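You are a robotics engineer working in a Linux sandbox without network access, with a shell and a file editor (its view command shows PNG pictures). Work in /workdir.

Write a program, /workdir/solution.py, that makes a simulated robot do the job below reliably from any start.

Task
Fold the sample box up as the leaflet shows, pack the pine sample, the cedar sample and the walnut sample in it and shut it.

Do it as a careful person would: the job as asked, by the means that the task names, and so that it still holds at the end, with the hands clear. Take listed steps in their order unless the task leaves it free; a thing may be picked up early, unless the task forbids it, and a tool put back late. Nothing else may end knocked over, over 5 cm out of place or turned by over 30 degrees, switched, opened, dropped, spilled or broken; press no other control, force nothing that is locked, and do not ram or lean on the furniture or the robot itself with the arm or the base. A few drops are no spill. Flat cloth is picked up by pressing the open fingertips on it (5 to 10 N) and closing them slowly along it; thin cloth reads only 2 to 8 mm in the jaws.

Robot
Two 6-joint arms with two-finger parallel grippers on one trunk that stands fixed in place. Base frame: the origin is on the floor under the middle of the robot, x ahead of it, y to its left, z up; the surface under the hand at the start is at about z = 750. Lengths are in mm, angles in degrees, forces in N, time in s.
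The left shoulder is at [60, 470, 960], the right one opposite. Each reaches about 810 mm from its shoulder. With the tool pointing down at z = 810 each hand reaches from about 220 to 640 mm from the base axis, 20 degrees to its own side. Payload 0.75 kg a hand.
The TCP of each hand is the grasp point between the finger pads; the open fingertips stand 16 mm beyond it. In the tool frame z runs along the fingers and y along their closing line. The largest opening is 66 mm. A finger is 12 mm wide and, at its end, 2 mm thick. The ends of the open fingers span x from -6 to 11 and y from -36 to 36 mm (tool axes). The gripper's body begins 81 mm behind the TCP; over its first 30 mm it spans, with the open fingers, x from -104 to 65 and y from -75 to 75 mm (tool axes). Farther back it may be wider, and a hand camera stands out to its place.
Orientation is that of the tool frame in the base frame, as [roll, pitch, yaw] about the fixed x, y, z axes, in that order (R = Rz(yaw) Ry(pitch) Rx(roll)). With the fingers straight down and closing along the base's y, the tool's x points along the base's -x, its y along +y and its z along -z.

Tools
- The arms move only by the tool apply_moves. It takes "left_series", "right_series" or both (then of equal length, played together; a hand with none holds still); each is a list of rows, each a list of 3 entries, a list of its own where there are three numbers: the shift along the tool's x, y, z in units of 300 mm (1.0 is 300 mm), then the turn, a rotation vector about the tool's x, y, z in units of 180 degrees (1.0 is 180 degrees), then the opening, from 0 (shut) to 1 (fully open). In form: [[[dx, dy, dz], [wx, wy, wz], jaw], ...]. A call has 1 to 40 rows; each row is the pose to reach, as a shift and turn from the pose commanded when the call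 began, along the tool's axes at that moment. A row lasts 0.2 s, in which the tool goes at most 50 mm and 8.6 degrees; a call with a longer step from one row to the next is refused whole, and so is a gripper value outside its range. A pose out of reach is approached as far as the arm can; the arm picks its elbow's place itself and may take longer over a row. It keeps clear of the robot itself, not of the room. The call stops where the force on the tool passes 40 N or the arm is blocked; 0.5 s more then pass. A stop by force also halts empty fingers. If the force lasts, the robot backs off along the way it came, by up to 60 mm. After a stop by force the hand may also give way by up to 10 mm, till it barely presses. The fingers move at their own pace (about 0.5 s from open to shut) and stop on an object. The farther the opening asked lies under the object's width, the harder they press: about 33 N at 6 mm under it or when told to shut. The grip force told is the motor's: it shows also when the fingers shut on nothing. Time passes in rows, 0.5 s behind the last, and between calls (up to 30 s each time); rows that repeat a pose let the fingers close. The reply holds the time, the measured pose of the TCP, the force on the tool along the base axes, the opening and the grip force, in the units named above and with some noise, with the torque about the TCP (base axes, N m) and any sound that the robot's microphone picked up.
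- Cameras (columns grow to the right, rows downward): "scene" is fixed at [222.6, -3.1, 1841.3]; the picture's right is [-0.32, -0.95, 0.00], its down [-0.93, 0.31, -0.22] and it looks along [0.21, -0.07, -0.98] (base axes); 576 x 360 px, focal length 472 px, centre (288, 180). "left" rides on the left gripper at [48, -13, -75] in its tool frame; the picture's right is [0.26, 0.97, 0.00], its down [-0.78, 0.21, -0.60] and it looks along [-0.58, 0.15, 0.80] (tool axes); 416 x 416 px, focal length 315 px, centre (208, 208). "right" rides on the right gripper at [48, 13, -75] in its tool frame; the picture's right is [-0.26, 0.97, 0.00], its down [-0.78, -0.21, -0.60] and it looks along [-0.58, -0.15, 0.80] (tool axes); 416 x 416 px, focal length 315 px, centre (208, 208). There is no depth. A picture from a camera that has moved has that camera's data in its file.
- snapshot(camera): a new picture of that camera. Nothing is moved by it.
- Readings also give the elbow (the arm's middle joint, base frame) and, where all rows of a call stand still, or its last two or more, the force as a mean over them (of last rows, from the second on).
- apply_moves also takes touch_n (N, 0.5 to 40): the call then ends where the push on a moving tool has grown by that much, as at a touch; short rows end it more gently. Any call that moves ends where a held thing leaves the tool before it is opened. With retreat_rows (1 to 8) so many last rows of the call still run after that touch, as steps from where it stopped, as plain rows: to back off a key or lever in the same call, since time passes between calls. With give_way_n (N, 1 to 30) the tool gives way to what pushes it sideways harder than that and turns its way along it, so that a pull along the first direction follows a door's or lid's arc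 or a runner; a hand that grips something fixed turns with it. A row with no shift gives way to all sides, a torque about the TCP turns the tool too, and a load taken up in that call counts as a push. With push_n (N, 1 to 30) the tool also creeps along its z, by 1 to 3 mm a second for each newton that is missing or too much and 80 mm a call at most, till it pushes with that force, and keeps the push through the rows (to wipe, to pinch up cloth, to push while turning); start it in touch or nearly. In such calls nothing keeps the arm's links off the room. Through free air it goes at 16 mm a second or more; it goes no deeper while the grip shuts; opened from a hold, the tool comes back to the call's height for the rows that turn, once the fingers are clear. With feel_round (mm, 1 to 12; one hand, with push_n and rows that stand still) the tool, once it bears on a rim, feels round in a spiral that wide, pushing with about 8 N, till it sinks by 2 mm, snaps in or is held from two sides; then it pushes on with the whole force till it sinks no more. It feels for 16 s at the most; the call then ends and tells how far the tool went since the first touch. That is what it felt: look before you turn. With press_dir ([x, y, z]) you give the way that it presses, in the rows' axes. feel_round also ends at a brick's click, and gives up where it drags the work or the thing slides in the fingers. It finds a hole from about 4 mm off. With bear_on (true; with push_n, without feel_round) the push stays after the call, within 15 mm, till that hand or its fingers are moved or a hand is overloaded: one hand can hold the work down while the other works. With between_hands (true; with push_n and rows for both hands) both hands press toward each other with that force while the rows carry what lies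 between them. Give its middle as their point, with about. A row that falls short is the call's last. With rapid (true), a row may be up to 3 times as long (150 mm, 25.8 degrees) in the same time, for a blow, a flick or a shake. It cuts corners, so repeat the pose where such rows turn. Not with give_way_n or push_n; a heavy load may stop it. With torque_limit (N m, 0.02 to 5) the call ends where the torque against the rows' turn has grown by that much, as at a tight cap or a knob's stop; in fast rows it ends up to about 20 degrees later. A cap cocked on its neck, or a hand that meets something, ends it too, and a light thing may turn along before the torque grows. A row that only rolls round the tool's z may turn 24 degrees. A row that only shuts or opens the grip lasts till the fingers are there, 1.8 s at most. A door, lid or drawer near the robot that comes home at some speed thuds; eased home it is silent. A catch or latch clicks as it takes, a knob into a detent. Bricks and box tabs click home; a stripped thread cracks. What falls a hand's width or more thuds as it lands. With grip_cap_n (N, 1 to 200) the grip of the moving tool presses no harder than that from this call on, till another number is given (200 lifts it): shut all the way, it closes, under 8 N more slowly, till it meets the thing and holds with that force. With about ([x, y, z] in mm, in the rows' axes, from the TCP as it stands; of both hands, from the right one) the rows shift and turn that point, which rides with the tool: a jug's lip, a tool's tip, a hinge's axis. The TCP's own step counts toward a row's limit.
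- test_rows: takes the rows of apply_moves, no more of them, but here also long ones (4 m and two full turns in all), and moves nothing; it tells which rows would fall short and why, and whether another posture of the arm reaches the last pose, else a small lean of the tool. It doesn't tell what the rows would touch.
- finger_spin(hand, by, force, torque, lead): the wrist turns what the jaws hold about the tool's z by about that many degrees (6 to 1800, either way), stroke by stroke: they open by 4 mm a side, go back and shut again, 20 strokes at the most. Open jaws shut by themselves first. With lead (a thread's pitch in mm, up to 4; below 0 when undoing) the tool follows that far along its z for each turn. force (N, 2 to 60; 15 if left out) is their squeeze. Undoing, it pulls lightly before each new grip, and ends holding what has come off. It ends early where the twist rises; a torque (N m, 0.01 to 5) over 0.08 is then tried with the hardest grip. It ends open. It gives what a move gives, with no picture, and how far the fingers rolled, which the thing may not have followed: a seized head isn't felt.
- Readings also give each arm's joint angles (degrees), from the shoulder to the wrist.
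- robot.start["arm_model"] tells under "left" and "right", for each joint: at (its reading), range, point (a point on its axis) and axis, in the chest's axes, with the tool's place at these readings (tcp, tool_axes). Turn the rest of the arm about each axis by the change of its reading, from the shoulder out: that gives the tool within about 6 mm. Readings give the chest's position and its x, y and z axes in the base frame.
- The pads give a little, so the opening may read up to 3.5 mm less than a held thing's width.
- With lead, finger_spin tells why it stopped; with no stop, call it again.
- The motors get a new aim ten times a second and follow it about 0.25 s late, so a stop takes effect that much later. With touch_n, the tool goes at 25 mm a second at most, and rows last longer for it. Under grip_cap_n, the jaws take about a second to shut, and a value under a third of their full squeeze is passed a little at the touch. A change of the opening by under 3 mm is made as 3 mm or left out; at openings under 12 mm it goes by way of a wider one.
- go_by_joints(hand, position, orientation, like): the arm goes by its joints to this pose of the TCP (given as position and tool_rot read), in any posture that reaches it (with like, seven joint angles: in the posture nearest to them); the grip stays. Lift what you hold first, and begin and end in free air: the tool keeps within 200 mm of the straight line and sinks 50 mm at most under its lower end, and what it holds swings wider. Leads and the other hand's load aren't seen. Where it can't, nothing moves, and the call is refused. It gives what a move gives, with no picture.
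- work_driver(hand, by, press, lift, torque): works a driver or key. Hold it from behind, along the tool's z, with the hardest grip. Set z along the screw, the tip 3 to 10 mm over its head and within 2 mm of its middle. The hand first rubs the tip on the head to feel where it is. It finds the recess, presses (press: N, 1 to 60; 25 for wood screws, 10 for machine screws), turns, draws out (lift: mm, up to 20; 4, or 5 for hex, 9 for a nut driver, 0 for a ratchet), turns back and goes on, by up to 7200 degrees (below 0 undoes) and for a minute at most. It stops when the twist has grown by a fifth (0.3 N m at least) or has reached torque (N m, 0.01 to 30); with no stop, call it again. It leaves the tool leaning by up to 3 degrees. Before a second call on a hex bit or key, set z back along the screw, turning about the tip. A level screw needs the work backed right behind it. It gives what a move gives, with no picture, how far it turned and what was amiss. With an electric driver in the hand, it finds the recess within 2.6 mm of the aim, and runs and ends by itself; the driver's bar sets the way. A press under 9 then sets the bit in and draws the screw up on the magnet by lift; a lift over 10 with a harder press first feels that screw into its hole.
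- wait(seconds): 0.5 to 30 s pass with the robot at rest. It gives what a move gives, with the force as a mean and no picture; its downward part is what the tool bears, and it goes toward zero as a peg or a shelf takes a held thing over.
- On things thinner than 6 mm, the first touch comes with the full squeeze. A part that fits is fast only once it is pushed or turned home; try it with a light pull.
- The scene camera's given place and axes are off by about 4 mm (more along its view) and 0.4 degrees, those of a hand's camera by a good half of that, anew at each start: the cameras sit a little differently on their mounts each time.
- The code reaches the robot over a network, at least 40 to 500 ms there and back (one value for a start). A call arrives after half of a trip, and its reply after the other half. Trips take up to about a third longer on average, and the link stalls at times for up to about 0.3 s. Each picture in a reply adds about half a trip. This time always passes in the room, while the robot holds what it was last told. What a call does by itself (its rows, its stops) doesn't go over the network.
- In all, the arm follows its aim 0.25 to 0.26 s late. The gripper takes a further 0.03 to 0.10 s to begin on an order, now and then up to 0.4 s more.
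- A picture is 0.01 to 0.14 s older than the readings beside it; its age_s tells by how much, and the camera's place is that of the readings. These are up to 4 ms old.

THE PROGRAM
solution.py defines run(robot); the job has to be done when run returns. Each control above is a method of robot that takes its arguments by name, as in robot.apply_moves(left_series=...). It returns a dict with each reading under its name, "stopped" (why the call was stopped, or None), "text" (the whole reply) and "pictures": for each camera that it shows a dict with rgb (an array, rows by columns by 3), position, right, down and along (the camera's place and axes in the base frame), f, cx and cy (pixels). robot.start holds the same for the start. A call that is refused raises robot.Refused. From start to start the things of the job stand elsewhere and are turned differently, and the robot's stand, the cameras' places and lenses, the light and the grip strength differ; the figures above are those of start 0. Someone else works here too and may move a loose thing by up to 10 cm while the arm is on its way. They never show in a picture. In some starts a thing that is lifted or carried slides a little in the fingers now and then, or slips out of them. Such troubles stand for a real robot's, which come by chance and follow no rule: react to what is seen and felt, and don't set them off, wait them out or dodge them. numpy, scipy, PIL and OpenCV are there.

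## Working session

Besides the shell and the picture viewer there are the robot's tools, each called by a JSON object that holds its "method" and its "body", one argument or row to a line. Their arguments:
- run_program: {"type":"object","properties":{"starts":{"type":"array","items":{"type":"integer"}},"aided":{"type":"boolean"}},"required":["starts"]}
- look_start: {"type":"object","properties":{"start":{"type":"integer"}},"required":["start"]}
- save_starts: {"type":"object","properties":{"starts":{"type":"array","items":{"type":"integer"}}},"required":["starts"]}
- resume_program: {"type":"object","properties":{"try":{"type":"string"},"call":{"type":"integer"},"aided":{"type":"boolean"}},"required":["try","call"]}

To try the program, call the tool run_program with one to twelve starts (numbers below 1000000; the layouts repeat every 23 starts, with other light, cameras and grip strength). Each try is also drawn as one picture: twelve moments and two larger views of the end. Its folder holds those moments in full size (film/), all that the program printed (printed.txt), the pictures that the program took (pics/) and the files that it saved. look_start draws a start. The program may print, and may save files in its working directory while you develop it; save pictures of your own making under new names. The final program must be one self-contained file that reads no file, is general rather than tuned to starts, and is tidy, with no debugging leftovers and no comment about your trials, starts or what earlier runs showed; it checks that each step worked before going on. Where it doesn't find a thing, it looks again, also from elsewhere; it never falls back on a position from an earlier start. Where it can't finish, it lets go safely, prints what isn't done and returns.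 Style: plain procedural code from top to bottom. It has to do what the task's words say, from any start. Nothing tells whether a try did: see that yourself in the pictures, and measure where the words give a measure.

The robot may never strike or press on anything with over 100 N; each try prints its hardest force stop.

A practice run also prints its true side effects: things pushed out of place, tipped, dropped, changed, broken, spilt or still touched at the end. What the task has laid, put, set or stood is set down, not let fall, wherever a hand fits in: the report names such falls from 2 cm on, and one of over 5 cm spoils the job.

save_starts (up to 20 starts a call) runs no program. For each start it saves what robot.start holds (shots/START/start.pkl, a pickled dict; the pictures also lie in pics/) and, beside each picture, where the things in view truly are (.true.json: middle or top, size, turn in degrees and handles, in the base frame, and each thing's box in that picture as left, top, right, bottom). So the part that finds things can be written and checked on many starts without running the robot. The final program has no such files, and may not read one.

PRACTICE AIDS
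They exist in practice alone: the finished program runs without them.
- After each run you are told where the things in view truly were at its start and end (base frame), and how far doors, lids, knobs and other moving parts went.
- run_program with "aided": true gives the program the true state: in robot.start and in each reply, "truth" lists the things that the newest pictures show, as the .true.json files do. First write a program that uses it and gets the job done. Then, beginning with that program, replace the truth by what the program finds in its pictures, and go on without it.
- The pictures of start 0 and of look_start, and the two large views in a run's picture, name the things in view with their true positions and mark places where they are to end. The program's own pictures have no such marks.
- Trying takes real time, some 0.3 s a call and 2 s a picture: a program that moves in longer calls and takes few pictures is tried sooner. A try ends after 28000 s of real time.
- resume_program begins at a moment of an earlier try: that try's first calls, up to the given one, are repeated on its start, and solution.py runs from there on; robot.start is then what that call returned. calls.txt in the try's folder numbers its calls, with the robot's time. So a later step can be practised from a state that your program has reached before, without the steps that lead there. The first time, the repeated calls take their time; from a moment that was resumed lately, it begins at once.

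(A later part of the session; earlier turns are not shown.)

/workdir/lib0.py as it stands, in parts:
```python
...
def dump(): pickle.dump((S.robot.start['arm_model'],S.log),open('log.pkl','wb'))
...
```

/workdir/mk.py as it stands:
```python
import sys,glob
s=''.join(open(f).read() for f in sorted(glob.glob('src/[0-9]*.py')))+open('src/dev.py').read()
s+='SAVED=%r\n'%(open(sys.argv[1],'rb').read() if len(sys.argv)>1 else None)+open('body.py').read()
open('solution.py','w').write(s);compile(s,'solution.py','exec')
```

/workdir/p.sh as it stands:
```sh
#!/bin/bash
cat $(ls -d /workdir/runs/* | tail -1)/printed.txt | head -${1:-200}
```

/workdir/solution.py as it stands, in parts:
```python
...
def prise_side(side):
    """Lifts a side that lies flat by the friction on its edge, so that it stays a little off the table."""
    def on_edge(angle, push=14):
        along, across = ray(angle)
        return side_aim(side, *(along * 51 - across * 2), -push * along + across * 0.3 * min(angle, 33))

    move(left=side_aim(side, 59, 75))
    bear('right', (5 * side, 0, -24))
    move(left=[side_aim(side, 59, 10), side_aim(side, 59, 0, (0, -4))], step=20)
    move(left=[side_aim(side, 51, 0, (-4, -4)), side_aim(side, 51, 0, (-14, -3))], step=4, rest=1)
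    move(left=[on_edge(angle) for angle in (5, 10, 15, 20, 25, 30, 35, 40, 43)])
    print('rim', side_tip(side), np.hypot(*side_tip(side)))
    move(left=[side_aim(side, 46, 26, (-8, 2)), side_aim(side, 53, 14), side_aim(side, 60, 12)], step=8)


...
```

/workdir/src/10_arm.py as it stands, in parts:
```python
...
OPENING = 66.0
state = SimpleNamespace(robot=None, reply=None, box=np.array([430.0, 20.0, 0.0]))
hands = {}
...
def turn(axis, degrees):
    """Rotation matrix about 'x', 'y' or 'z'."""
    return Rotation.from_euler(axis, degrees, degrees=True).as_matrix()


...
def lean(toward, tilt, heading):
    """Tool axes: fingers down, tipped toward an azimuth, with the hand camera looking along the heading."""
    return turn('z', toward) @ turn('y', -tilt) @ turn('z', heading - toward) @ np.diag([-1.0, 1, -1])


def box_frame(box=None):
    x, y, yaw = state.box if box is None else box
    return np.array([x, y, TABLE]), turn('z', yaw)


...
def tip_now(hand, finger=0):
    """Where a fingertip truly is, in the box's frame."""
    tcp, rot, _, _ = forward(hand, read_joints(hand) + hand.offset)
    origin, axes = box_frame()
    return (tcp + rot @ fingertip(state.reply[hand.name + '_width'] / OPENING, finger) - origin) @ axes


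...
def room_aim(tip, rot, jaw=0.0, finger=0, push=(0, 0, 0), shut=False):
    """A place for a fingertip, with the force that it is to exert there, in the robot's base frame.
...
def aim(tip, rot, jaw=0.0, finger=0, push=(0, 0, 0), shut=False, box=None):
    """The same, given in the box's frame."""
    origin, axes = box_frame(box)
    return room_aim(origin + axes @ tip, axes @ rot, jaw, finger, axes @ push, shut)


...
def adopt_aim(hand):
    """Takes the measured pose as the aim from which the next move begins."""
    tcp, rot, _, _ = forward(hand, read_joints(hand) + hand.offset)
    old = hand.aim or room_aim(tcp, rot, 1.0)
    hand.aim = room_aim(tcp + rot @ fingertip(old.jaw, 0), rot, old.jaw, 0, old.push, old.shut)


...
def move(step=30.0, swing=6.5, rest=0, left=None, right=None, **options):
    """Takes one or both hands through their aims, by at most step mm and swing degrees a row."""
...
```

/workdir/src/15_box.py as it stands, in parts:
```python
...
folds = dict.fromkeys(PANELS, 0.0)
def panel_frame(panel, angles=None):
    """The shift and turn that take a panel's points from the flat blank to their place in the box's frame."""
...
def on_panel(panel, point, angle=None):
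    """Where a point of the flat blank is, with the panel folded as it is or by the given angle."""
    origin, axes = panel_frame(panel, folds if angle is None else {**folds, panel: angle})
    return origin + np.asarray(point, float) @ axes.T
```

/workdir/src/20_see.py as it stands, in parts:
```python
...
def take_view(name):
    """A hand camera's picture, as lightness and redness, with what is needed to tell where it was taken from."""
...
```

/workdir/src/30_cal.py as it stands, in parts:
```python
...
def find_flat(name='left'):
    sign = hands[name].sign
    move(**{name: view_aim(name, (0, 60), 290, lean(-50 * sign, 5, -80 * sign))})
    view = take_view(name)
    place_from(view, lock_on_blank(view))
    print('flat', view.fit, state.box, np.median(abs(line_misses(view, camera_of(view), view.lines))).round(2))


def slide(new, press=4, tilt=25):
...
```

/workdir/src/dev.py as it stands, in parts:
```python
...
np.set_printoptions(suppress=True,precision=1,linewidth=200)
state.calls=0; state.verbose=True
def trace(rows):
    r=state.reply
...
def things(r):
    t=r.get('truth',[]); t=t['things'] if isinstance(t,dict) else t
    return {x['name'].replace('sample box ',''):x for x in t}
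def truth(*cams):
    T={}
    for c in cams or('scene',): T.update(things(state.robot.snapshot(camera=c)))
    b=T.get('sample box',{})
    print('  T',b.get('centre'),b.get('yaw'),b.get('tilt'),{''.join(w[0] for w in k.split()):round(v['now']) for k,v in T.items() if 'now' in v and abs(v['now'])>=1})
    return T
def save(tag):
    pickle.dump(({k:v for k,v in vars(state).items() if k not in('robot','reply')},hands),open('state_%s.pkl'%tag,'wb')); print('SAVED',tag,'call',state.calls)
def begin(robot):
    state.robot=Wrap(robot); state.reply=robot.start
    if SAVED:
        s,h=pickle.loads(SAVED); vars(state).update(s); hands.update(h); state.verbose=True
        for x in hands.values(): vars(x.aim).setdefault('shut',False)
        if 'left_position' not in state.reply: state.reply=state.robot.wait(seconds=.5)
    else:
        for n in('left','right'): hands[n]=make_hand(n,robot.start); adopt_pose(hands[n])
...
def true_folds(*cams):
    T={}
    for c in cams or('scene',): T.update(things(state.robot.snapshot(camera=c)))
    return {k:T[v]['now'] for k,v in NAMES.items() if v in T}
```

View /workdir/tmp/m.png

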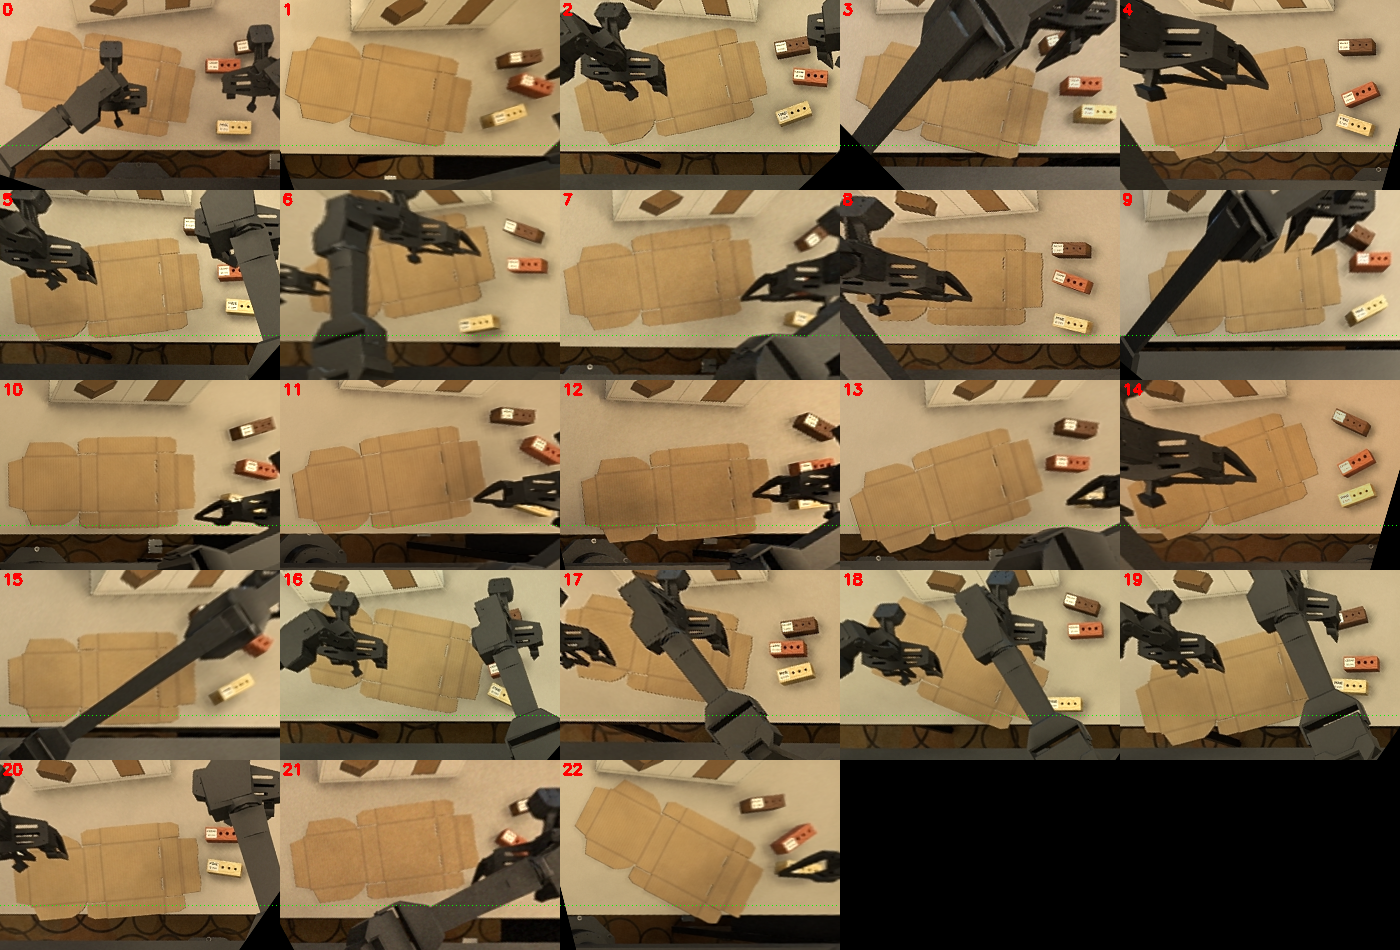

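```bash
cd /workdir
cat > src/40_fold.py <<'E'


# ---------------------------------------------------------------- folding

def raised(goal, height):
    """The same aim higher up, without its push."""
    return room_aim(goal.tip + [0, 0, height], goal.rot, goal.jaw, goal.finger, shut=goal.shut)


def ray(angle):
    """Unit vectors along and across a direction in a plane."""
    along = np.array([np.cos(np.radians(angle)), np.sin(np.radians(angle))])
    return along, np.array([-along[1], along[0]])


def pause(seconds):
    state.reply = state.robot.wait(seconds=seconds)


def hold_down(name, spot, force=14):
    """Sets a hand's shut fingers on the box's floor and presses it to the table."""
    sign = hands[name].sign
    goal = aim((*spot, 5), lean(-75 * sign, 33, -75 * sign), push=(0, 0, -6))
    move(**{name: raised(goal, 95)})
    move(**{name: [raised(goal, 10), goal]}, step=20)
    bear(name, (0, 0, -force))


def bear(name, push):
    """Makes a hand that is in touch with the box push with this force from where it is."""
    hand = hands[name]
    hand.drag[:] = 0
    adopt_aim(hand)
    move(**{name: room_aim(hand.aim.tip, hand.aim.rot, hand.aim.jaw, 0, box_frame()[1] @ push, hand.aim.shut)})


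def let_off(name, height=90):
    """Takes the push off a hand and lifts it straight up from where it is."""
    hand = hands[name]
    adopt_aim(hand)
    move(**{name: [raised(hand.aim, 1), raised(hand.aim, 12), raised(hand.aim, height)]})


def rim_aim(name, crease, outward, rot):
    """For a panel that lies flat: makes aims for the outer finger by its distance out from the crease and height."""
    axes = turn('z', outward)
    finger = 1 if rot[:, 1] @ axes[:, 0] > 0 else -1
    corner = 4.7 * abs(rot[2, 0])

    def at(out, z, push=(0, 0), jaw=1.0):
        return aim([*crease, 0] + axes @ [out, 0, z + corner], rot, jaw, finger, axes @ [push[0], 0, push[1]])

    def where():
        out, _, z = (tip_now(hands[name], finger) - [*crease, 0]) @ axes
        return np.array([out, z - corner])
    return at, where


def prise(name, at, where, length, push):
    """Lifts a panel that lies flat by the friction on its edge, so that it stays a little off the table."""
    def on_edge(angle):
        along, across = ray(angle)
        return at(*(along * length - across * 2), -push * along + across * angle / 20)

    move(**{name: at(length + 8, 85)})
    move(**{name: [at(length + 8, 10), at(length + 8, 0, (0, -4))]}, step=20)
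    move(**{name: [at(length, 0, (-4, -4)), at(length, 0, (-push, -3))]}, step=4, rest=1)
    move(**{name: [on_edge(angle) for angle in range(5, 41, 5)]}, rest=10)
    print('rim', where(), np.hypot(*where()))
    move(**{name: [at(length * 0.9, length * 0.45, (-4, 0)), at(length + 3, 16), at(length + 9, 12)]}, step=8)


def fold_side(side):
    """Raises the far (1) or near (-1) side and folds it over so far that it springs back to upright."""
    at, where = rim_aim('left', (86.5 * side, 5), 90 - 90 * side, turn('y', 13 * side) @ lean(-90, 30, -90))

    def behind(angle):
        along, across = ray(angle)
        place = [0, 1.5] - across * 1.5 + (along * 51 - ray(76)[0] * 10 if angle < 76 else along * 41)
        return at(*place, ray(max(150, 90 + angle))[0] * np.interp(angle, [0, 130, 150], [2, 3, 8]),
                  np.interp(angle, [50, 110], [1, 0]))

    hold_down('right', (-25 * side, 5))
    bear('right', (4 * side, 0, -22))
    move(left=aim((140 * side, 170, 110), lean(-90, 30, -90), 1))
    prise('left', at, where, 51, 11)
    truth()
    move(left=[at(59, 0, (0, -2)), at(49, 0, (-3, -1))], step=6)
    angle = 146
    move(left=[behind(a) for a in np.linspace(16, angle, 18)])
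    for _ in range(4):
        out, z = where()
        reached = np.degrees(np.arctan2(z - 1.5, out) + 1.5 / np.hypot(out, z))
        print('angle', angle, reached); truth()
        if reached > 149:
            break
        angle += min(152 - reached, 8)
        move(left=behind(angle))
    pause(7)
    move(left=[at(-20, 38, jaw=0), at(-5, 48, jaw=0), at(10, 56, jaw=0), at(14, 90, jaw=0)], step=12)
    move(left=aim((100 * side, 170, 110), lean(-90, 30, -90), 1))
    let_off('right')
    truth()


def fold_ear(side, end):
    """Pushes a back (1) or front (-1) ear in and pinches it against its side, so that it springs back to square."""
    name = 'left' if end == 1 else 'right'
    wall = 'far side' if side == 1 else 'near side'
    ear = wall[:-4] + ('back ear' if end == 1 else 'front ear')
    rot = panel_frame(wall)[1] @ turn('y', 90 * side) @ lean(-90 * end, 25, -90 * end)
    inner = 1 if rot[0, 1] * side < 0 else -1

    def behind(angle, gap):
        return aim(on_panel(ear, (120 * side, 130 * end, -gap), angle), rot, 1.0, inner)

    def pinch(opening):
        return aim(on_panel(wall, (120 * side, 58 * end, opening)), rot, opening / OPENING, inner)

    move(**{name: raised(behind(folds[ear], 16), 55)})
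    move(**{name: behind(folds[ear], 16)}, step=20)
    move(**{name: [behind(a, np.interp(a, [0, 90, 130], [3, 5, 3])) for a in np.linspace(folds[ear], 125, 10)] + [pinch(32), pinch(20)]})
    pause(7)
    truth()
    move(**{name: [behind(120, 3), behind(85, 8), behind(70, 10), raised(behind(70, 10), 55)]}, step=15)
    truth()
E
cat >> src/dev.py <<'E'
def true_box():
    b=things(state.robot.snapshot(camera='scene'))['sample box']; return np.array([*b['centre'][:2],b['yaw']])
def anchor(): state.anchor=state.box-true_box()
def cheat():
    state.box=true_box()+state.anchor; folds.update(true_folds())
def keep(tag,*names):
    vs=[take_view(n) for n in names]; T=true_folds('scene',*names)
    pickle.dump((vs,state.box,true_box()+state.anchor,{**folds,**T},hands),open('view_%s.pkl'%tag,'wb'))
E
python3 - <<'E'
s=open('src/dev.py').read()
s=s.replace("if k not in('robot','reply')},hands)","if k not in('robot','reply')}|{'folds':folds},hands)").replace("state.verbose=True\n        for","state.verbose=True; folds.update(s.get('folds',{}))\n        for")
open('src/dev.py','w').write(s)
E
cat > body.py <<'E'
def run(robot):
    begin(robot)
    A=np.array([418,90,0.])
    state.verbose=False
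    for k in range(3):
        d=A-state.box
        if abs(d[:2]).max()<5 and abs(d[2])<1.5: break
        b=state.box.copy(); slide(b+d/.7); state.box=A.copy(); find_flat()
    anchor(); save('A')
    move(left=aim((0,190,110),lean(-90,30,-90),1))
    for side in (1,-1):
        fold_side(side); cheat()
    save('sides')
    hold_down('right',(0,-30))
    for side in (-1,1): fold_ear(side,1); cheat()
    let_off('right'); move(right=aim((0,-130,110),lean(90,25,90),1))
    hold_down('left',(0,40))
    for side in (-1,1): fold_ear(side,-1); cheat()
    save('ears')
E
python3 mk.py runs/019_start0/state_slid.pkl
```

```text
(no output)
```

{"method": "resume_program", "body": {
  "try": "019_start0",
  "call": 51,
  "aided": true
}}

```text
start 0: the program crashed; ended at 111 s after 35 calls; force stops 1, the hardest at 45 N; side effects: sample box is still touched; sample box right side is still touched; picture: runs/028_start0/film.png
truly, at the start (base frame, mm): sample box middle [456.0, 33.0, 751.0], turned -10.0 degrees; pine sample middle [325.0, -287.0, 763.0], turned -91.0 degrees; sample box inside top [456.0, 35.0, 753.0], turned -10.0 degrees; cedar sample middle [509.0, -255.0, 763.0], turned -90.0 degrees; walnut sample middle [571.0, -342.0, 763.0], turned -80.0 degrees; sample box left side middle [346.0, 53.0, 751.0], turned to 0.0 degrees (shut 90.0, open 0.0); sample box left back ear middle [367.0, 168.0, 751.0], turned to 0.0 degrees (shut 90.0, open 0.0); sample box left front ear middle [325.0, -62.0, 751.0], turned to -0.0 degrees (shut 90.0, open 0.0); sample box inner wall middle [425.0, -139.0, 751.0], turned to 0.0 degrees (shut 90.0, open 0.0); sample box wall top middle [430.0, -111.0, 751.0], turned to -0.0 degrees (shut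 90.0, open 0.0); sample box back wall middle [477.0, 149.0, 751.0], turned to -0.0 degrees (shut 90.0, open 0.0); sample box front wall middle [435.0, -82.0, 751.0], turned to -0.0 degrees (shut 90.0, open 0.0); sample box right front ear middle [545.0, -103.0, 751.0], turned to -0.0 degrees (shut 90.0, open 0.0); sample box right side middle [566.0, 13.0, 751.0], turned to 0.0 degrees (shut 90.0, open 0.0); sample box left lid wing middle [398.0, 280.0, 751.0], turned to 0.0 degrees (shut 90.0, open 0.0); sample box right back ear middle [587.0, 128.0, 751.0], turned to 0.0 degrees (shut 90.0, open 0.0)
truly, at the end (base frame, mm): sample box middle [412.0, 88.0, 751.0], turned 0.0 degrees; pine sample middle [325.0, -287.0, 763.0], turned -91.0 degrees; sample box inside top [412.0, 89.0, 753.0], turned 0.0 degrees; cedar sample middle [509.0, -255.0, 763.0], turned -90.0 degrees; walnut sample middle [571.0, -342.0, 763.0], turned -80.0 degrees; sample box right side middle [491.0, 88.0, 776.0], turned to 107.1 degrees (shut 90.0, open 0.0); sample box left side middle [300.0, 87.0, 752.0], turned to 0.1 degrees (shut 90.0, open 0.0); sample box right back ear middle [491.0, 205.0, 776.0], turned to 0.0 degrees (shut 90.0, open 0.0); sample box front wall middle [412.0, -30.0, 752.0], turned to 0.0 degrees (shut 90.0, open 0.0); sample box back wall middle [412.0, 205.0, 752.0], turned to 0.1 degrees (shut 90.0, open 0.0); sample box right front ear middle [491.0, -29.0, 776.0], turned to 0.0 degrees (shut 90.0, open 0.0); sample box left front ear middle [300.0, -30.0, 752.0], turned to 0.0 degrees (shut 90.0, open 0.0); sample box left back ear middle [300.0, 204.0, 752.0], turned to 0.1 degrees (shut 90.0, open 0.0); sample box wall top middle [412.0, -58.0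, 752.0], turned to -0.0 degrees (shut 90.0, open 0.0); sample box inner wall middle [412.0, -87.0, 752.0], turned to -0.0 degrees (shut 90.0, open 0.0); sample box lid middle [411.0, 317.0, 752.0], turned to -0.1 degrees (shut 90.0, open 0.0)
truly, parts that move: sample box left side turns from 90 (shut) to 0 (open) degrees: 0 at the start, 0 to 0.1 on the way, 0.1 at the end; sample box left back ear turns from 90 (shut) to 0 (open) degrees: 0 at the start, 0 to 0.1 on the way, 0.1 at the end; sample box left front ear turns from 90 (shut) to 0 (open) degrees: -0 at the start, -0 to -0 on the way, 0 at the end; sample box inner wall turns from 90 (shut) to 0 (open) degrees: 0 at the start, 0 to 0 on the way, -0 at the end; sample box wall top turns from 90 (shut) to 0 (open) degrees: -0 at the start, -0 to -0 on the way, -0 at the end; sample box back wall turns from 90 (shut) to 0 (open) degrees: -0 at the start, -0 to 0.2 on the way, 0.1 at the end; sample box front wall turns from 90 (shut) to 0 (open) degrees: -0 at the start, -0 to -0 on the way, 0 at the end; sample box right front ear turns from 90 (shut) to 0 (open) degrees: -0 at the start, -0 to -0 on the way, 0 at the end
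flat 530 [424.3  92.6  -0.3] 0.33
flat 530 [419.6  88.6  -0.1] 0.3
SAVED A call 64
rim [41.  20.3] 45.77947613984387
  T [414.0, 87.0, 751.0] 1.0 0 {'rs': 6}
angle 146 123.5394274084439
  T [414.0, 87.0, 751.0] 1.0 0 {'rs': 116}
angle 154 124.94572112501007
  T [414.0, 87.0, 751.0] 1.0 0 {'rs': 118}
angle 162 126.51513539137804
  T [414.0, 87.0, 751.0] 1.0 0 {'rs': 120}
angle 170 127.23854394681837
  T [414.0, 87.0, 751.0] 1.0 0 {'rs': 121}
#86 l 111 tip [66.5  5.5 47. ] e [21.   0.5 40.3] r3.7 F [1 2 6] w4.5/32 stopped in row 1 (left hand): the force on the tool passed its limit at 45 N (the readings are from after the stop); the commanded pose is now the measured one
Traceback (most recent call last):
  File "solution.py", line 706, in run
    fold_side(side); cheat()
    ~~~~~~~~~^^^^^^
  File "solution.py", line 615, in fold_side
    move(left=behind(angle))
    ~~~~^^^^^^^^^^^^^^^^^^^^
  File "solution.py", line 199, in move
    send(rows, **options)
    ~~~~^^^^^^^^^^^^^^^^^
  File "solution.py", line 221, in send
    raise Trouble('a move was stopped: %s' % state.reply['stopped'])
<run_path>.Trouble: a move was stopped: stopped in row 1 (left hand): the force on the tool passed its limit at 45 N (the readings are from after the stop); the commanded pose is now the measured one
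```

```bash
cd /workdir; python3 - <<'E'
s=open('src/40_fold.py').read()
s=s.replace("np.interp(angle, [50, 110], [1, 0]))","np.interp(angle, [50, 110], [1, 0.55]))")
s=s.replace("(-25 * side, 5)","(-35 * side, 5)").replace("(4 * side, 0, -22)","(5 * side, 0, -24)")
s=s.replace("across * angle / 20)","across * lift * min(1, angle / 33))").replace("length, push):","length, push, lift):").replace("51, 11)","51, 13, 7)")
s=s.replace("[at(-20, 38, jaw=0), at(-5, 48, jaw=0), at(10, 56, jaw=0), at(14, 90, jaw=0)]","[at(-20, 38, jaw=0.55), at(-5, 44, jaw=0.55), at(12, 46, jaw=0.55), at(14, 90, jaw=0.55)]")
s=s.replace("range(5, 41, 5)]}, rest=10)","range(5, 41, 5)]}, rest=5)")
open('src/40_fold.py','w').write(s)
s=open('body.py').read()
a=s.index("    A=np");b=s.index("    move(left=aim((0,190")
open('body.py','w').write(s[:a]+"    state.verbose=False\n"+s[b:])
E
python3 mk.py runs/028_start0/state_A.pkl
```

```text
(no output)
```

{"method": "resume_program", "body": {
  "try": "028_start0",
  "call": 64,
  "aided": true
}}

```text
start 0: the program crashed; ended at 225 s after 88 calls; force stops 0; side effects: sample box is still touched; picture: runs/029_start0/film.png
truly, at the start (base frame, mm): sample box middle [456.0, 33.0, 751.0], turned -10.0 degrees; pine sample middle [325.0, -287.0, 763.0], turned -91.0 degrees; sample box inside top [456.0, 35.0, 753.0], turned -10.0 degrees; cedar sample middle [509.0, -255.0, 763.0], turned -90.0 degrees; walnut sample middle [571.0, -342.0, 763.0], turned -80.0 degrees; sample box left side middle [346.0, 53.0, 751.0], turned to 0.0 degrees (shut 90.0, open 0.0); sample box left back ear middle [367.0, 168.0, 751.0], turned to 0.0 degrees (shut 90.0, open 0.0); sample box left front ear middle [325.0, -62.0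, 751.0], turned to -0.0 degrees (shut 90.0, open 0.0); sample box inner wall middle [425.0, -139.0, 751.0], turned to 0.0 degrees (shut 90.0, open 0.0); sample box wall top middle [430.0, -111.0, 751.0], turned to -0.0 degrees (shut 90.0, open 0.0); sample box back wall middle [477.0, 149.0, 751.0], turned to -0.0 degrees (shut 90.0, open 0.0); sample box front wall middle [435.0, -82.0, 751.0], turned to -0.0 degrees (shut 90.0, open 0.0); sample box right front ear middle [545.0, -103.0, 751.0], turned to -0.0 degrees (shut 90.0, open 0.0); sample box right side middle [566.0, 13.0, 751.0], turned to 0.0 degrees (shut 90.0, open 0.0); sample box left lid wing middle [398.0, 280.0, 751.0], turned to 0.0 degrees (shut 90.0, open 0.0); sample box right back ear middle [587.0, 128.0, 751.0], turned to 0.0 degrees (shut 90.0, open 0.0)
truly, at the end (base frame, mm): sample box middle [454.0, 95.0, 751.0], turned -2.0 degrees; pine sample middle [325.0, -287.0, 763.0], turned -91.0 degrees; sample box inside top [454.0, 97.0, 753.0], turned -2.0 degrees; cedar sample middle [509.0, -255.0, 763.0], turned -90.0 degrees; walnut sample middle [571.0, -342.0, 763.0], turned -80.0 degrees; sample box back wall middle [458.0, 213.0, 751.0], turned to 0.1 degrees (shut 90.0, open 0.0); sample box left side middle [369.0, 98.0, 777.0], turned to 93.6 degrees (shut 90.0, open 0.0); sample box left front ear middle [368.0, -20.0, 777.0], turned to 4.3 degrees (shut 90.0, open 0.0); sample box right side middle [539.0, 93.0, 777.0], turned to 94.1 degrees (shut 90.0, open 0.0); sample box left back ear middle [374.0, 214.0, 777.0], turned to 2.7 degrees (shut 90.0, open 0.0); sample box right back ear middle [541.0, 210.0, 777.0], turned to 1.7 degrees (shut 90.0, open 0.0); sample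 box wall top middle [450.0, -51.0, 752.0], turned to 0.1 degrees (shut 90.0, open 0.0); sample box front wall middle [451.0, -22.0, 751.0], turned to -0.0 degrees (shut 90.0, open 0.0); sample box inner wall middle [449.0, -79.0, 752.0], turned to 0.5 degrees (shut 90.0, open 0.0); sample box right front ear middle [555.0, -18.0, 778.0], turned to -40.3 degrees (shut 90.0, open 0.0); sample box lid middle [461.0, 324.0, 752.0], turned to -0.1 degrees (shut 90.0, open 0.0)
truly, parts that move: sample box left side turns from 90 (shut) to 0 (open) degrees: 0 at the start, 0 to 157.9 on the way, 93.6 at the end; sample box left back ear turns from 90 (shut) to 0 (open) degrees: 0 at the start, -68.8 to 3.6 on the way, 2.7 at the end; sample box left front ear turns from 90 (shut) to 0 (open) degrees: -0 at the start, -68.9 to 4.3 on the way, 4.3 at the end; sample box inner wall turns from 90 (shut) to 0 (open) degrees: 0 at the start, 0 to 0.5 on the way, 0.5 at the end; sample box wall top turns from 90 (shut) to 0 (open) degrees: -0 at the start, -0 to 1.1 on the way, 0.1 at the end; sample box back wall turns from 90 (shut) to 0 (open) degrees: -0 at the start, -0.2 to 0.1 on the way, 0.1 at the end; sample box front wall turns from 90 (shut) to 0 (open) degrees: -0 at the start, -0 to 1 on the way, -0 at the end; sample box right front ear turns from 90 (shut) to 0 (open) degrees: -0 at the start, -74.8 to -0 on the way, -40.3 at the end
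: 137, 'rbe': -4, 'rfe': -4}
angle 154 143.31437664656647
  T [417.0, 85.0, 751.0] -1.0 0 {'rs': 142, 'rbe': -13, 'rfe': -13}
angle 162 147.09925750308312
  T [417.0, 85.0, 751.0] -1.0 0 {'rs': 145, 'rbe': -23, 'rfe': -23}
angle 166.90074249691688 149.6825371619215
  T [417.0, 85.0, 751.0] -1.0 0 {'rs': 148, 'rbe': -30, 'rfe': -30}
  T [417.0, 84.0, 751.0] -1.0 0 {'rbe': -41, 'rs': 94, 'rfe': -41}
rim [39.6 31.3] 50.49355019873247
  T [420.0, 83.0, 751.0] -1.0 0 {'ls': 15, 'rs': 94, 'rfe': -41, 'rbe': -41}
angle 146 143.6212436270363
  T [419.0, 82.0, 751.0] -1.0 0 {'ls': 142, 'rs': 94, 'lbe': -15, 'rfe': -41, 'lfe': -15, 'rbe': -41}
angle 154 147.87590866583864
  T [419.0, 82.0, 751.0] -1.0 0 {'ls': 147, 'rs': 94, 'lbe': -26, 'rfe': -41, 'lfe': -26, 'rbe': -41}
angle 158.12409133416136 152.98067382138953
  T [419.0, 82.0, 751.0] -1.0 0 {'ls': 152, 'rs': 94, 'lbe': -46, 'lfe': -46, 'rfe': -41, 'rbe': -41}
  T [418.0, 81.0, 751.0] -1.0 0 {'rs': 94, 'lbe': -38, 'ls': 93, 'rfe': -41, 'rbe': -41, 'lfe': -38}
SAVED sides call 117
  T [440.0, 66.0, 751.0] -9.0 0 {'lbe': 3, 'ls': 93, 'fw': 1, 'rs': 94, 'lfe': -37, 'rfe': -41, 'rbe': -41}
  T [440.0, 66.0, 751.0] -9.0 0 {'fw': 1, 'lbe': 4, 'ls': 93, 'rs': 94, 'lfe': -37, 'rfe': -41, 'rbe': -41}
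  T [437.0, 67.0, 751.0] -9.0 0 {'rbe': 16, 'fw': 1, 'ls': 93, 'rs': 97, 'lfe': -37, 'rfe': -40, 'lbe': 4}
  T [431.0, 71.0, 751.0] -6.0 0 {'rbe': 2, 'ls': 93, 'rs': 94, 'lfe': -37, 'rfe': -40, 'lbe': 3}
  T [456.0, 97.0, 751.0] -2.0 0 {'lfe': 4, 'ls': 94, 'rs': 94, 'lbe': 3, 'rbe': 2, 'wt': 1, 'rfe': -40}
  T [454.0, 95.0, 751.0] -2.0 0 {'ls': 94, 'lfe': 4, 'rs': 94, 'lbe': 3, 'rbe': 2, 'rfe': -40}
Traceback (most recent call last):
  File "solution.py", line 706, in run
    for side in (-1,1): fold_ear(side,-1); cheat()
                        ~~~~~~~~^^^^^^^^^
  File "solution.py", line 637, in fold_ear
    move(**{name: raised(behind(folds[ear], 16), 55)})
    ~~~~^^^^^^^^^^^^^^^^^^^^^^^^^^^^^^^^^^^^^^^^^^^^^^
  File "solution.py", line 196, in move
    q, before = joints_for(hand, goal, q), q
                ~~~~~~~~~~^^^^^^^^^^^^^^^
  File "solution.py", line 154, in joints_for
    raise Trouble('a pose is out of the %s arm\'s reach' % hand.name)
<run_path>.Trouble: a pose is out of the right arm's reach
```

```bash
cd /workdir
python3 - <<'E'
s=open('src/40_fold.py').read()
s=s.replace("np.interp(angle, [0, 130, 150], [2, 3, 8])","3").replace("angle = 146","angle = 144").replace("reached > 149","reached > 141").replace("min(152 - reached, 8)","min(145 - reached, 8)")
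s=s.replace("        print('angle', angle, reached); truth()\n","        print('angle', angle, reached)\n")
a=s.index("def fold_ear")
s=s[:a]+'''def fold_ear(side, end):
    """Pushes a back (1) or front (-1) ear in and pinches it against its side, so that it springs back to square."""
    name = 'left' if end == 1 else 'right'
    wall = 'far side' if side == 1 else 'near side'
    ear = wall[:-4] + ('back ear' if end == 1 else 'front ear')
    upright = panel_frame(wall)[1] @ turn('y', 90 * side)
    rot = lean(-90 * end, 25, -90 * end)
    inner = 1 if rot[0, 1] * side < 0 else -1

    def behind(angle, gap):
        roll = turn('y', side * np.interp(angle, [30, 100], [16, 0]))
        return aim(on_panel(ear, (112 * side, 131 * end, -gap), angle), upright @ roll @ rot, 1.0, inner)

    def pinch(opening):
        return aim(on_panel(wall, (114 * side, 58 * end, opening)), upright @ rot, opening / OPENING, inner)

    move(**{name: raised(behind(folds[ear], 16), 60)})
    move(**{name: behind(folds[ear], 16)}, step=20)
    move(**{name: [behind(a, np.interp(a, [0, 90, 130], [3, 5, 3])) for a in np.linspace(folds[ear], 125, 10)] + [pinch(32), pinch(20)]})
    pause(7)
    truth()
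    move(**{name: [behind(120, 3), behind(85, 8), behind(70, 10), raised(behind(70, 10), 65)]}, step=15)
    truth()
'''
open('src/40_fold.py','w').write(s)
E
python3 mk.py runs/028_start0/state_A.pkl
```

```text
(no output)
```

{"method": "resume_program", "body": {
  "try": "028_start0",
  "call": 64,
  "aided": true
}}

```text
start 0: the program crashed; ended at 199 s after 70 calls; force stops 0; side effects: none; picture: runs/030_start0/film.png
truly, at the start (base frame, mm): sample box middle [456.0, 33.0, 751.0], turned -10.0 degrees; pine sample middle [325.0, -287.0, 763.0], turned -91.0 degrees; sample box inside top [456.0, 35.0, 753.0], turned -10.0 degrees; cedar sample middle [509.0, -255.0, 763.0], turned -90.0 degrees; walnut sample middle [571.0, -342.0, 763.0], turned -80.0 degrees; sample box left side middle [346.0, 53.0, 751.0], turned to 0.0 degrees (shut 90.0, open 0.0); sample box left back ear middle [367.0, 168.0, 751.0], turned to 0.0 degrees (shut 90.0, open 0.0); sample box left front ear middle [325.0, -62.0, 751.0], turned to -0.0 degrees (shut 90.0, open 0.0); sample box inner wall middle [425.0, -139.0, 751.0], turned to 0.0 degrees (shut 90.0, open 0.0); sample box wall top middle [430.0, -111.0, 751.0], turned to -0.0 degrees (shut 90.0, open 0.0); sample box back wall middle [477.0, 149.0, 751.0], turned to -0.0 degrees (shut 90.0, open 0.0); sample box front wall middle [435.0, -82.0, 751.0], turned to -0.0 degrees (shut 90.0, open 0.0); sample box right front ear middle [545.0, -103.0, 751.0], turned to -0.0 degrees (shut 90.0, open 0.0); sample box right side middle [566.0, 13.0, 751.0], turned to 0.0 degrees (shut 90.0, open 0.0); sample box left lid wing middle [398.0, 280.0, 751.0], turned to 0.0 degrees (shut 90.0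, open 0.0); sample box right back ear middle [587.0, 128.0, 751.0], turned to 0.0 degrees (shut 90.0, open 0.0)
truly, at the end (base frame, mm): sample box middle [419.0, 83.0, 751.0], turned -1.0 degrees; pine sample middle [325.0, -287.0, 763.0], turned -91.0 degrees; sample box inside top [419.0, 85.0, 753.0], turned -1.0 degrees; cedar sample middle [509.0, -255.0, 763.0], turned -90.0 degrees; walnut sample middle [571.0, -342.0, 763.0], turned -80.0 degrees; sample box wall top middle [417.0, -63.0, 752.0], turned to 0.0 degrees (shut 90.0, open 0.0); sample box front wall middle [417.0, -34.0, 752.0], turned to 0.4 degrees (shut 90.0, open 0.0); sample box inner wall middle [417.0, -91.0, 752.0], turned to 0.0 degrees (shut 90.0, open 0.0); sample box right front ear middle [507.0, -35.0, 777.0], turned to -0.8 degrees (shut 90.0, open 0.0); sample box left front ear middle [324.0, -33.0, 777.0], turned to -8.8 degrees (shut 90.0, open 0.0); sample box left back ear middle [327.0, 201.0, 777.0], turned to -8.8 degrees (shut 90.0, open 0.0); sample box left lid wing middle [320.0, 317.0, 752.0], turned to 0.2 degrees (shut 90.0, open 0.0); sample box left side middle [330.0, 84.0, 777.0], turned to 85.0 degrees (shut 90.0, open 0.0); sample box right side middle [508.0, 82.0, 777.0], turned to 83.2 degrees (shut 90.0, open 0.0); sample box back wall middle [420.0, 201.0, 751.0], turned to 0.0 degrees (shut 90.0, open 0.0); sample box lid middle [421.0, 313.0, 751.0], turned to -0.0 degrees (shut 90.0, open 0.0)
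truly, parts that move: sample box left side turns from 90 (shut) to 0 (open) degrees: 0 at the start, 0 to 144.4 on the way, 85 at the end; sample box left back ear turns from 90 (shut) to 0 (open) degrees: 0 at the start, -22.8 to 0.1 on the way, -8.8 at the end; sample box left front ear turns from 90 (shut) to 0 (open) degrees: -0 at the start, -22.8 to -0 on the way, -8.8 at the end; sample box inner wall turns from 90 (shut) to 0 (open) degrees: 0 at the start, 0 to 0 on the way, 0 at the end; sample box wall top turns from 90 (shut) to 0 (open) degrees: -0 at the start, -0 to -0 on the way, 0 at the end; sample box back wall turns from 90 (shut) to 0 (open) degrees: -0 at the start, -0 to 0.1 on the way, 0 at the end; sample box front wall turns from 90 (shut) to 0 (open) degrees: -0 at the start, -0 to 0.5 on the way, 0.4 at the end; sample box right front ear turns from 90 (shut) to 0 (open) degrees: -0 at the start, -14.3 to -0 on the way, -0.8 at the end
hand out of reach, approached as far as the arm can: row 9 (row 9: the arm would meet the robot's body; short by 6.0 mm and 0.0 degrees)
  T [419.0, 83.0, 751.0] -1.0 0 {'ls': 85, 'rs': 83, 'lbe': -9, 'lfe': -9}
  T [419.0, 83.0, 751.0] -1.0 0 {'ls': 85, 'rs': 83, 'lfe': -9, 'lbe': -9}
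#132 l 198 tip [-214.3  164.9  105.6] e [-214.3  124.9    5.6] r49.0 F [2 4 4] w32.8/0 left hand out of reach, approached as far as the arm can: row 2 (row 2: the arm would meet the robot's body; short by 29.0 mm and 5.0 degrees)
#133 l 199 tip [-194.1  166.4   93.7] e [-194.1  126.4   88.7] r49.3 F [-1  1  3] w0.0/26 left hand out of reach, approached as far as the arm can: row 2 (row 2: the arm would meet the robot's body; short by 22.0 mm and 1.0 degrees)
Traceback (most recent call last):
  File "solution.py", line 212, in send
    state.reply = state.robot.apply_moves(**series, **options, **({'rapid': True} if too_long(series) else {}))
                  ~~~~~~~~~~~~~~~~~~~~~~~^^^^^^^^^^^^^^^^^^^^^^^^^^^^^^^^^^^^^^^^^^^^^^^^^^^^^^^^^^^^^^^^^^^^^^
  File "solution.py", line 662, in f
    state.calls+=1; return getattr(s.r,k)(**kw)
                           ~~~~~~~~~~~~~~^^^^^^
Refused: row 1 steps farther than a row can; nothing moved

During handling of the above exception, another exception occurred:

Traceback (most recent call last):
  File "solution.py", line 707, in run
    hold_down('left',(0,40))
    ~~~~~~~~~^^^^^^^^^^^^^^^
  File "solution.py", line 543, in hold_down
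    bear(name, (0, 0, -force))
    ~~~~^^^^^^^^^^^^^^^^^^^^^^
  File "solution.py", line 551, in bear
    move(**{name: room_aim(hand.aim.tip, hand.aim.rot, hand.aim.jaw, 0, box_frame()[1] @ push, hand.aim.shut)})
    ~~~~^^^^^^^^^^^^^^^^^^^^^^^^^^^^^^^^^^^^^^^^^^^^^^^^^^^^^^^^^^^^^^^^^^^^^^^^^^^^^^^^^^^^^^^^^^^^^^^^^^^^^^^
  File "solution.py", line 199, in move
    send(rows, **options)
    ~~~~^^^^^^^^^^^^^^^^^
  File "solution.py", line 214, in send
    raise Trouble('a move was refused: %s' % refusal)
<run_path>.Trouble: a move was refused: row 1 steps farther than a row can; nothing moved
```

```bash
cd /workdir; ./p.sh | head -24 | cut -c1-260
```

```text
rim [37.9 32.3] 49.801278244785735
  T [417.0, 84.0, 751.0] -1.0 0 {'rs': 14}
angle 144 137.00727896263186
angle 151.99272103736814 139.51677715254712
angle 157.47594388482102 141.78668063700434
  T [416.0, 83.0, 751.0] -1.0 0 {'rs': 83}
rim [39.6 31.8] 50.76119815268605
  T [418.0, 82.0, 751.0] -1.0 0 {'ls': 16, 'rs': 83}
angle 144 140.2143030745628
angle 148.7856969254372 143.7002060611347
  T [417.0, 82.0, 751.0] -1.0 0 {'rs': 83, 'lbe': -9, 'ls': 85, 'lfe': -9}
SAVED sides call 108
#113 l 167 tip [-114.1  131.1   79.6] e [-1.6  3.2 54.8] r0.9 F [2 0 2] w65.9/0 left hand out of reach, approached as far as the arm can: row 1 (row 1: the arm can't take that pose from this posture; short by 19.0 mm and 3.0 degrees)
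#114 l 168 tip [-105.5  131.3   80.2] e [-35.1  73.3  49.8] r15.5 F [-5  4  1] w65.9/0 left hand out of reach, approached as far as the arm can: row 1 (row 1: the arm can't take that pose from this posture; short by 5.0 mm and 0.0 degrees)
  T [419.0, 84.0, 751.0] -1.0 0 {'lbe': -9, 'ls': 85, 'rs': 83, 'lfe': -9}
  T [419.0, 84.0, 751.0] -1.0 0 {'ls': 85, 'rs': 83, 'lfe': -9, 'lbe': -9}
#121 l 180 tip [-165.3  174.4  118.2] e [-272.8   43.6   33.5] r55.8 F [-5  2  0] w65.4/0 left hand out of reach, approached as far as the arm can: row 1 (row 1: joint 6 at its end (1 is at the shoulder); short by 19.0 mm and 9.0 degrees)
#122 l 181 tip [-148.1  174.5  107.4] e [-255.6   43.8   82.7] r54.8 F [-6  3  0] w65.4/0 left hand out of reach, approached as far as the arm can: row 2 (row 2: the arm can't take that pose from this posture; short by 22.0 mm and 1.0 degrees)
#123 l 183 tip [-171.6  129.3   67.5] e [-243.    71.3   36.5] r58.1 F [1 5 4] w65.4/0 left hand out of reach, approached as far as the arm can: row 9 (row 9: the arm would meet the robot's body; short by 6.0 mm and 0.0 degrees)
  T [419.0, 83.0, 751.0] -1.0 0 {'ls': 85, 'rs': 83, 'lbe': -9, 'lfe': -9}
  T [419.0, 83.0, 751.0] -1.0 0 {'ls': 85, 'rs': 83, 'lfe': -9, 'lbe': -9}
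#132 l 198 tip [-214.3  164.9  105.6] e [-214.3  124.9    5.6] r49.0 F [2 4 4] w32.8/0 left hand out of reach, approached as far as the arm can: row 2 (row 2: the arm would meet the robot's body; short by 29.0 mm and 5.0 degrees)
#133 l 199 tip [-194.1  166.4   93.7] e [-194.1  126.4   88.7] r49.3 F [-1  1  3] w0.0/26 left hand out of reach, approached as far as the arm can: row 2 (row 2: the arm would meet the robot's body; short by 22.0 mm and 1.0 degrees)
Traceback (most recent call last):
```

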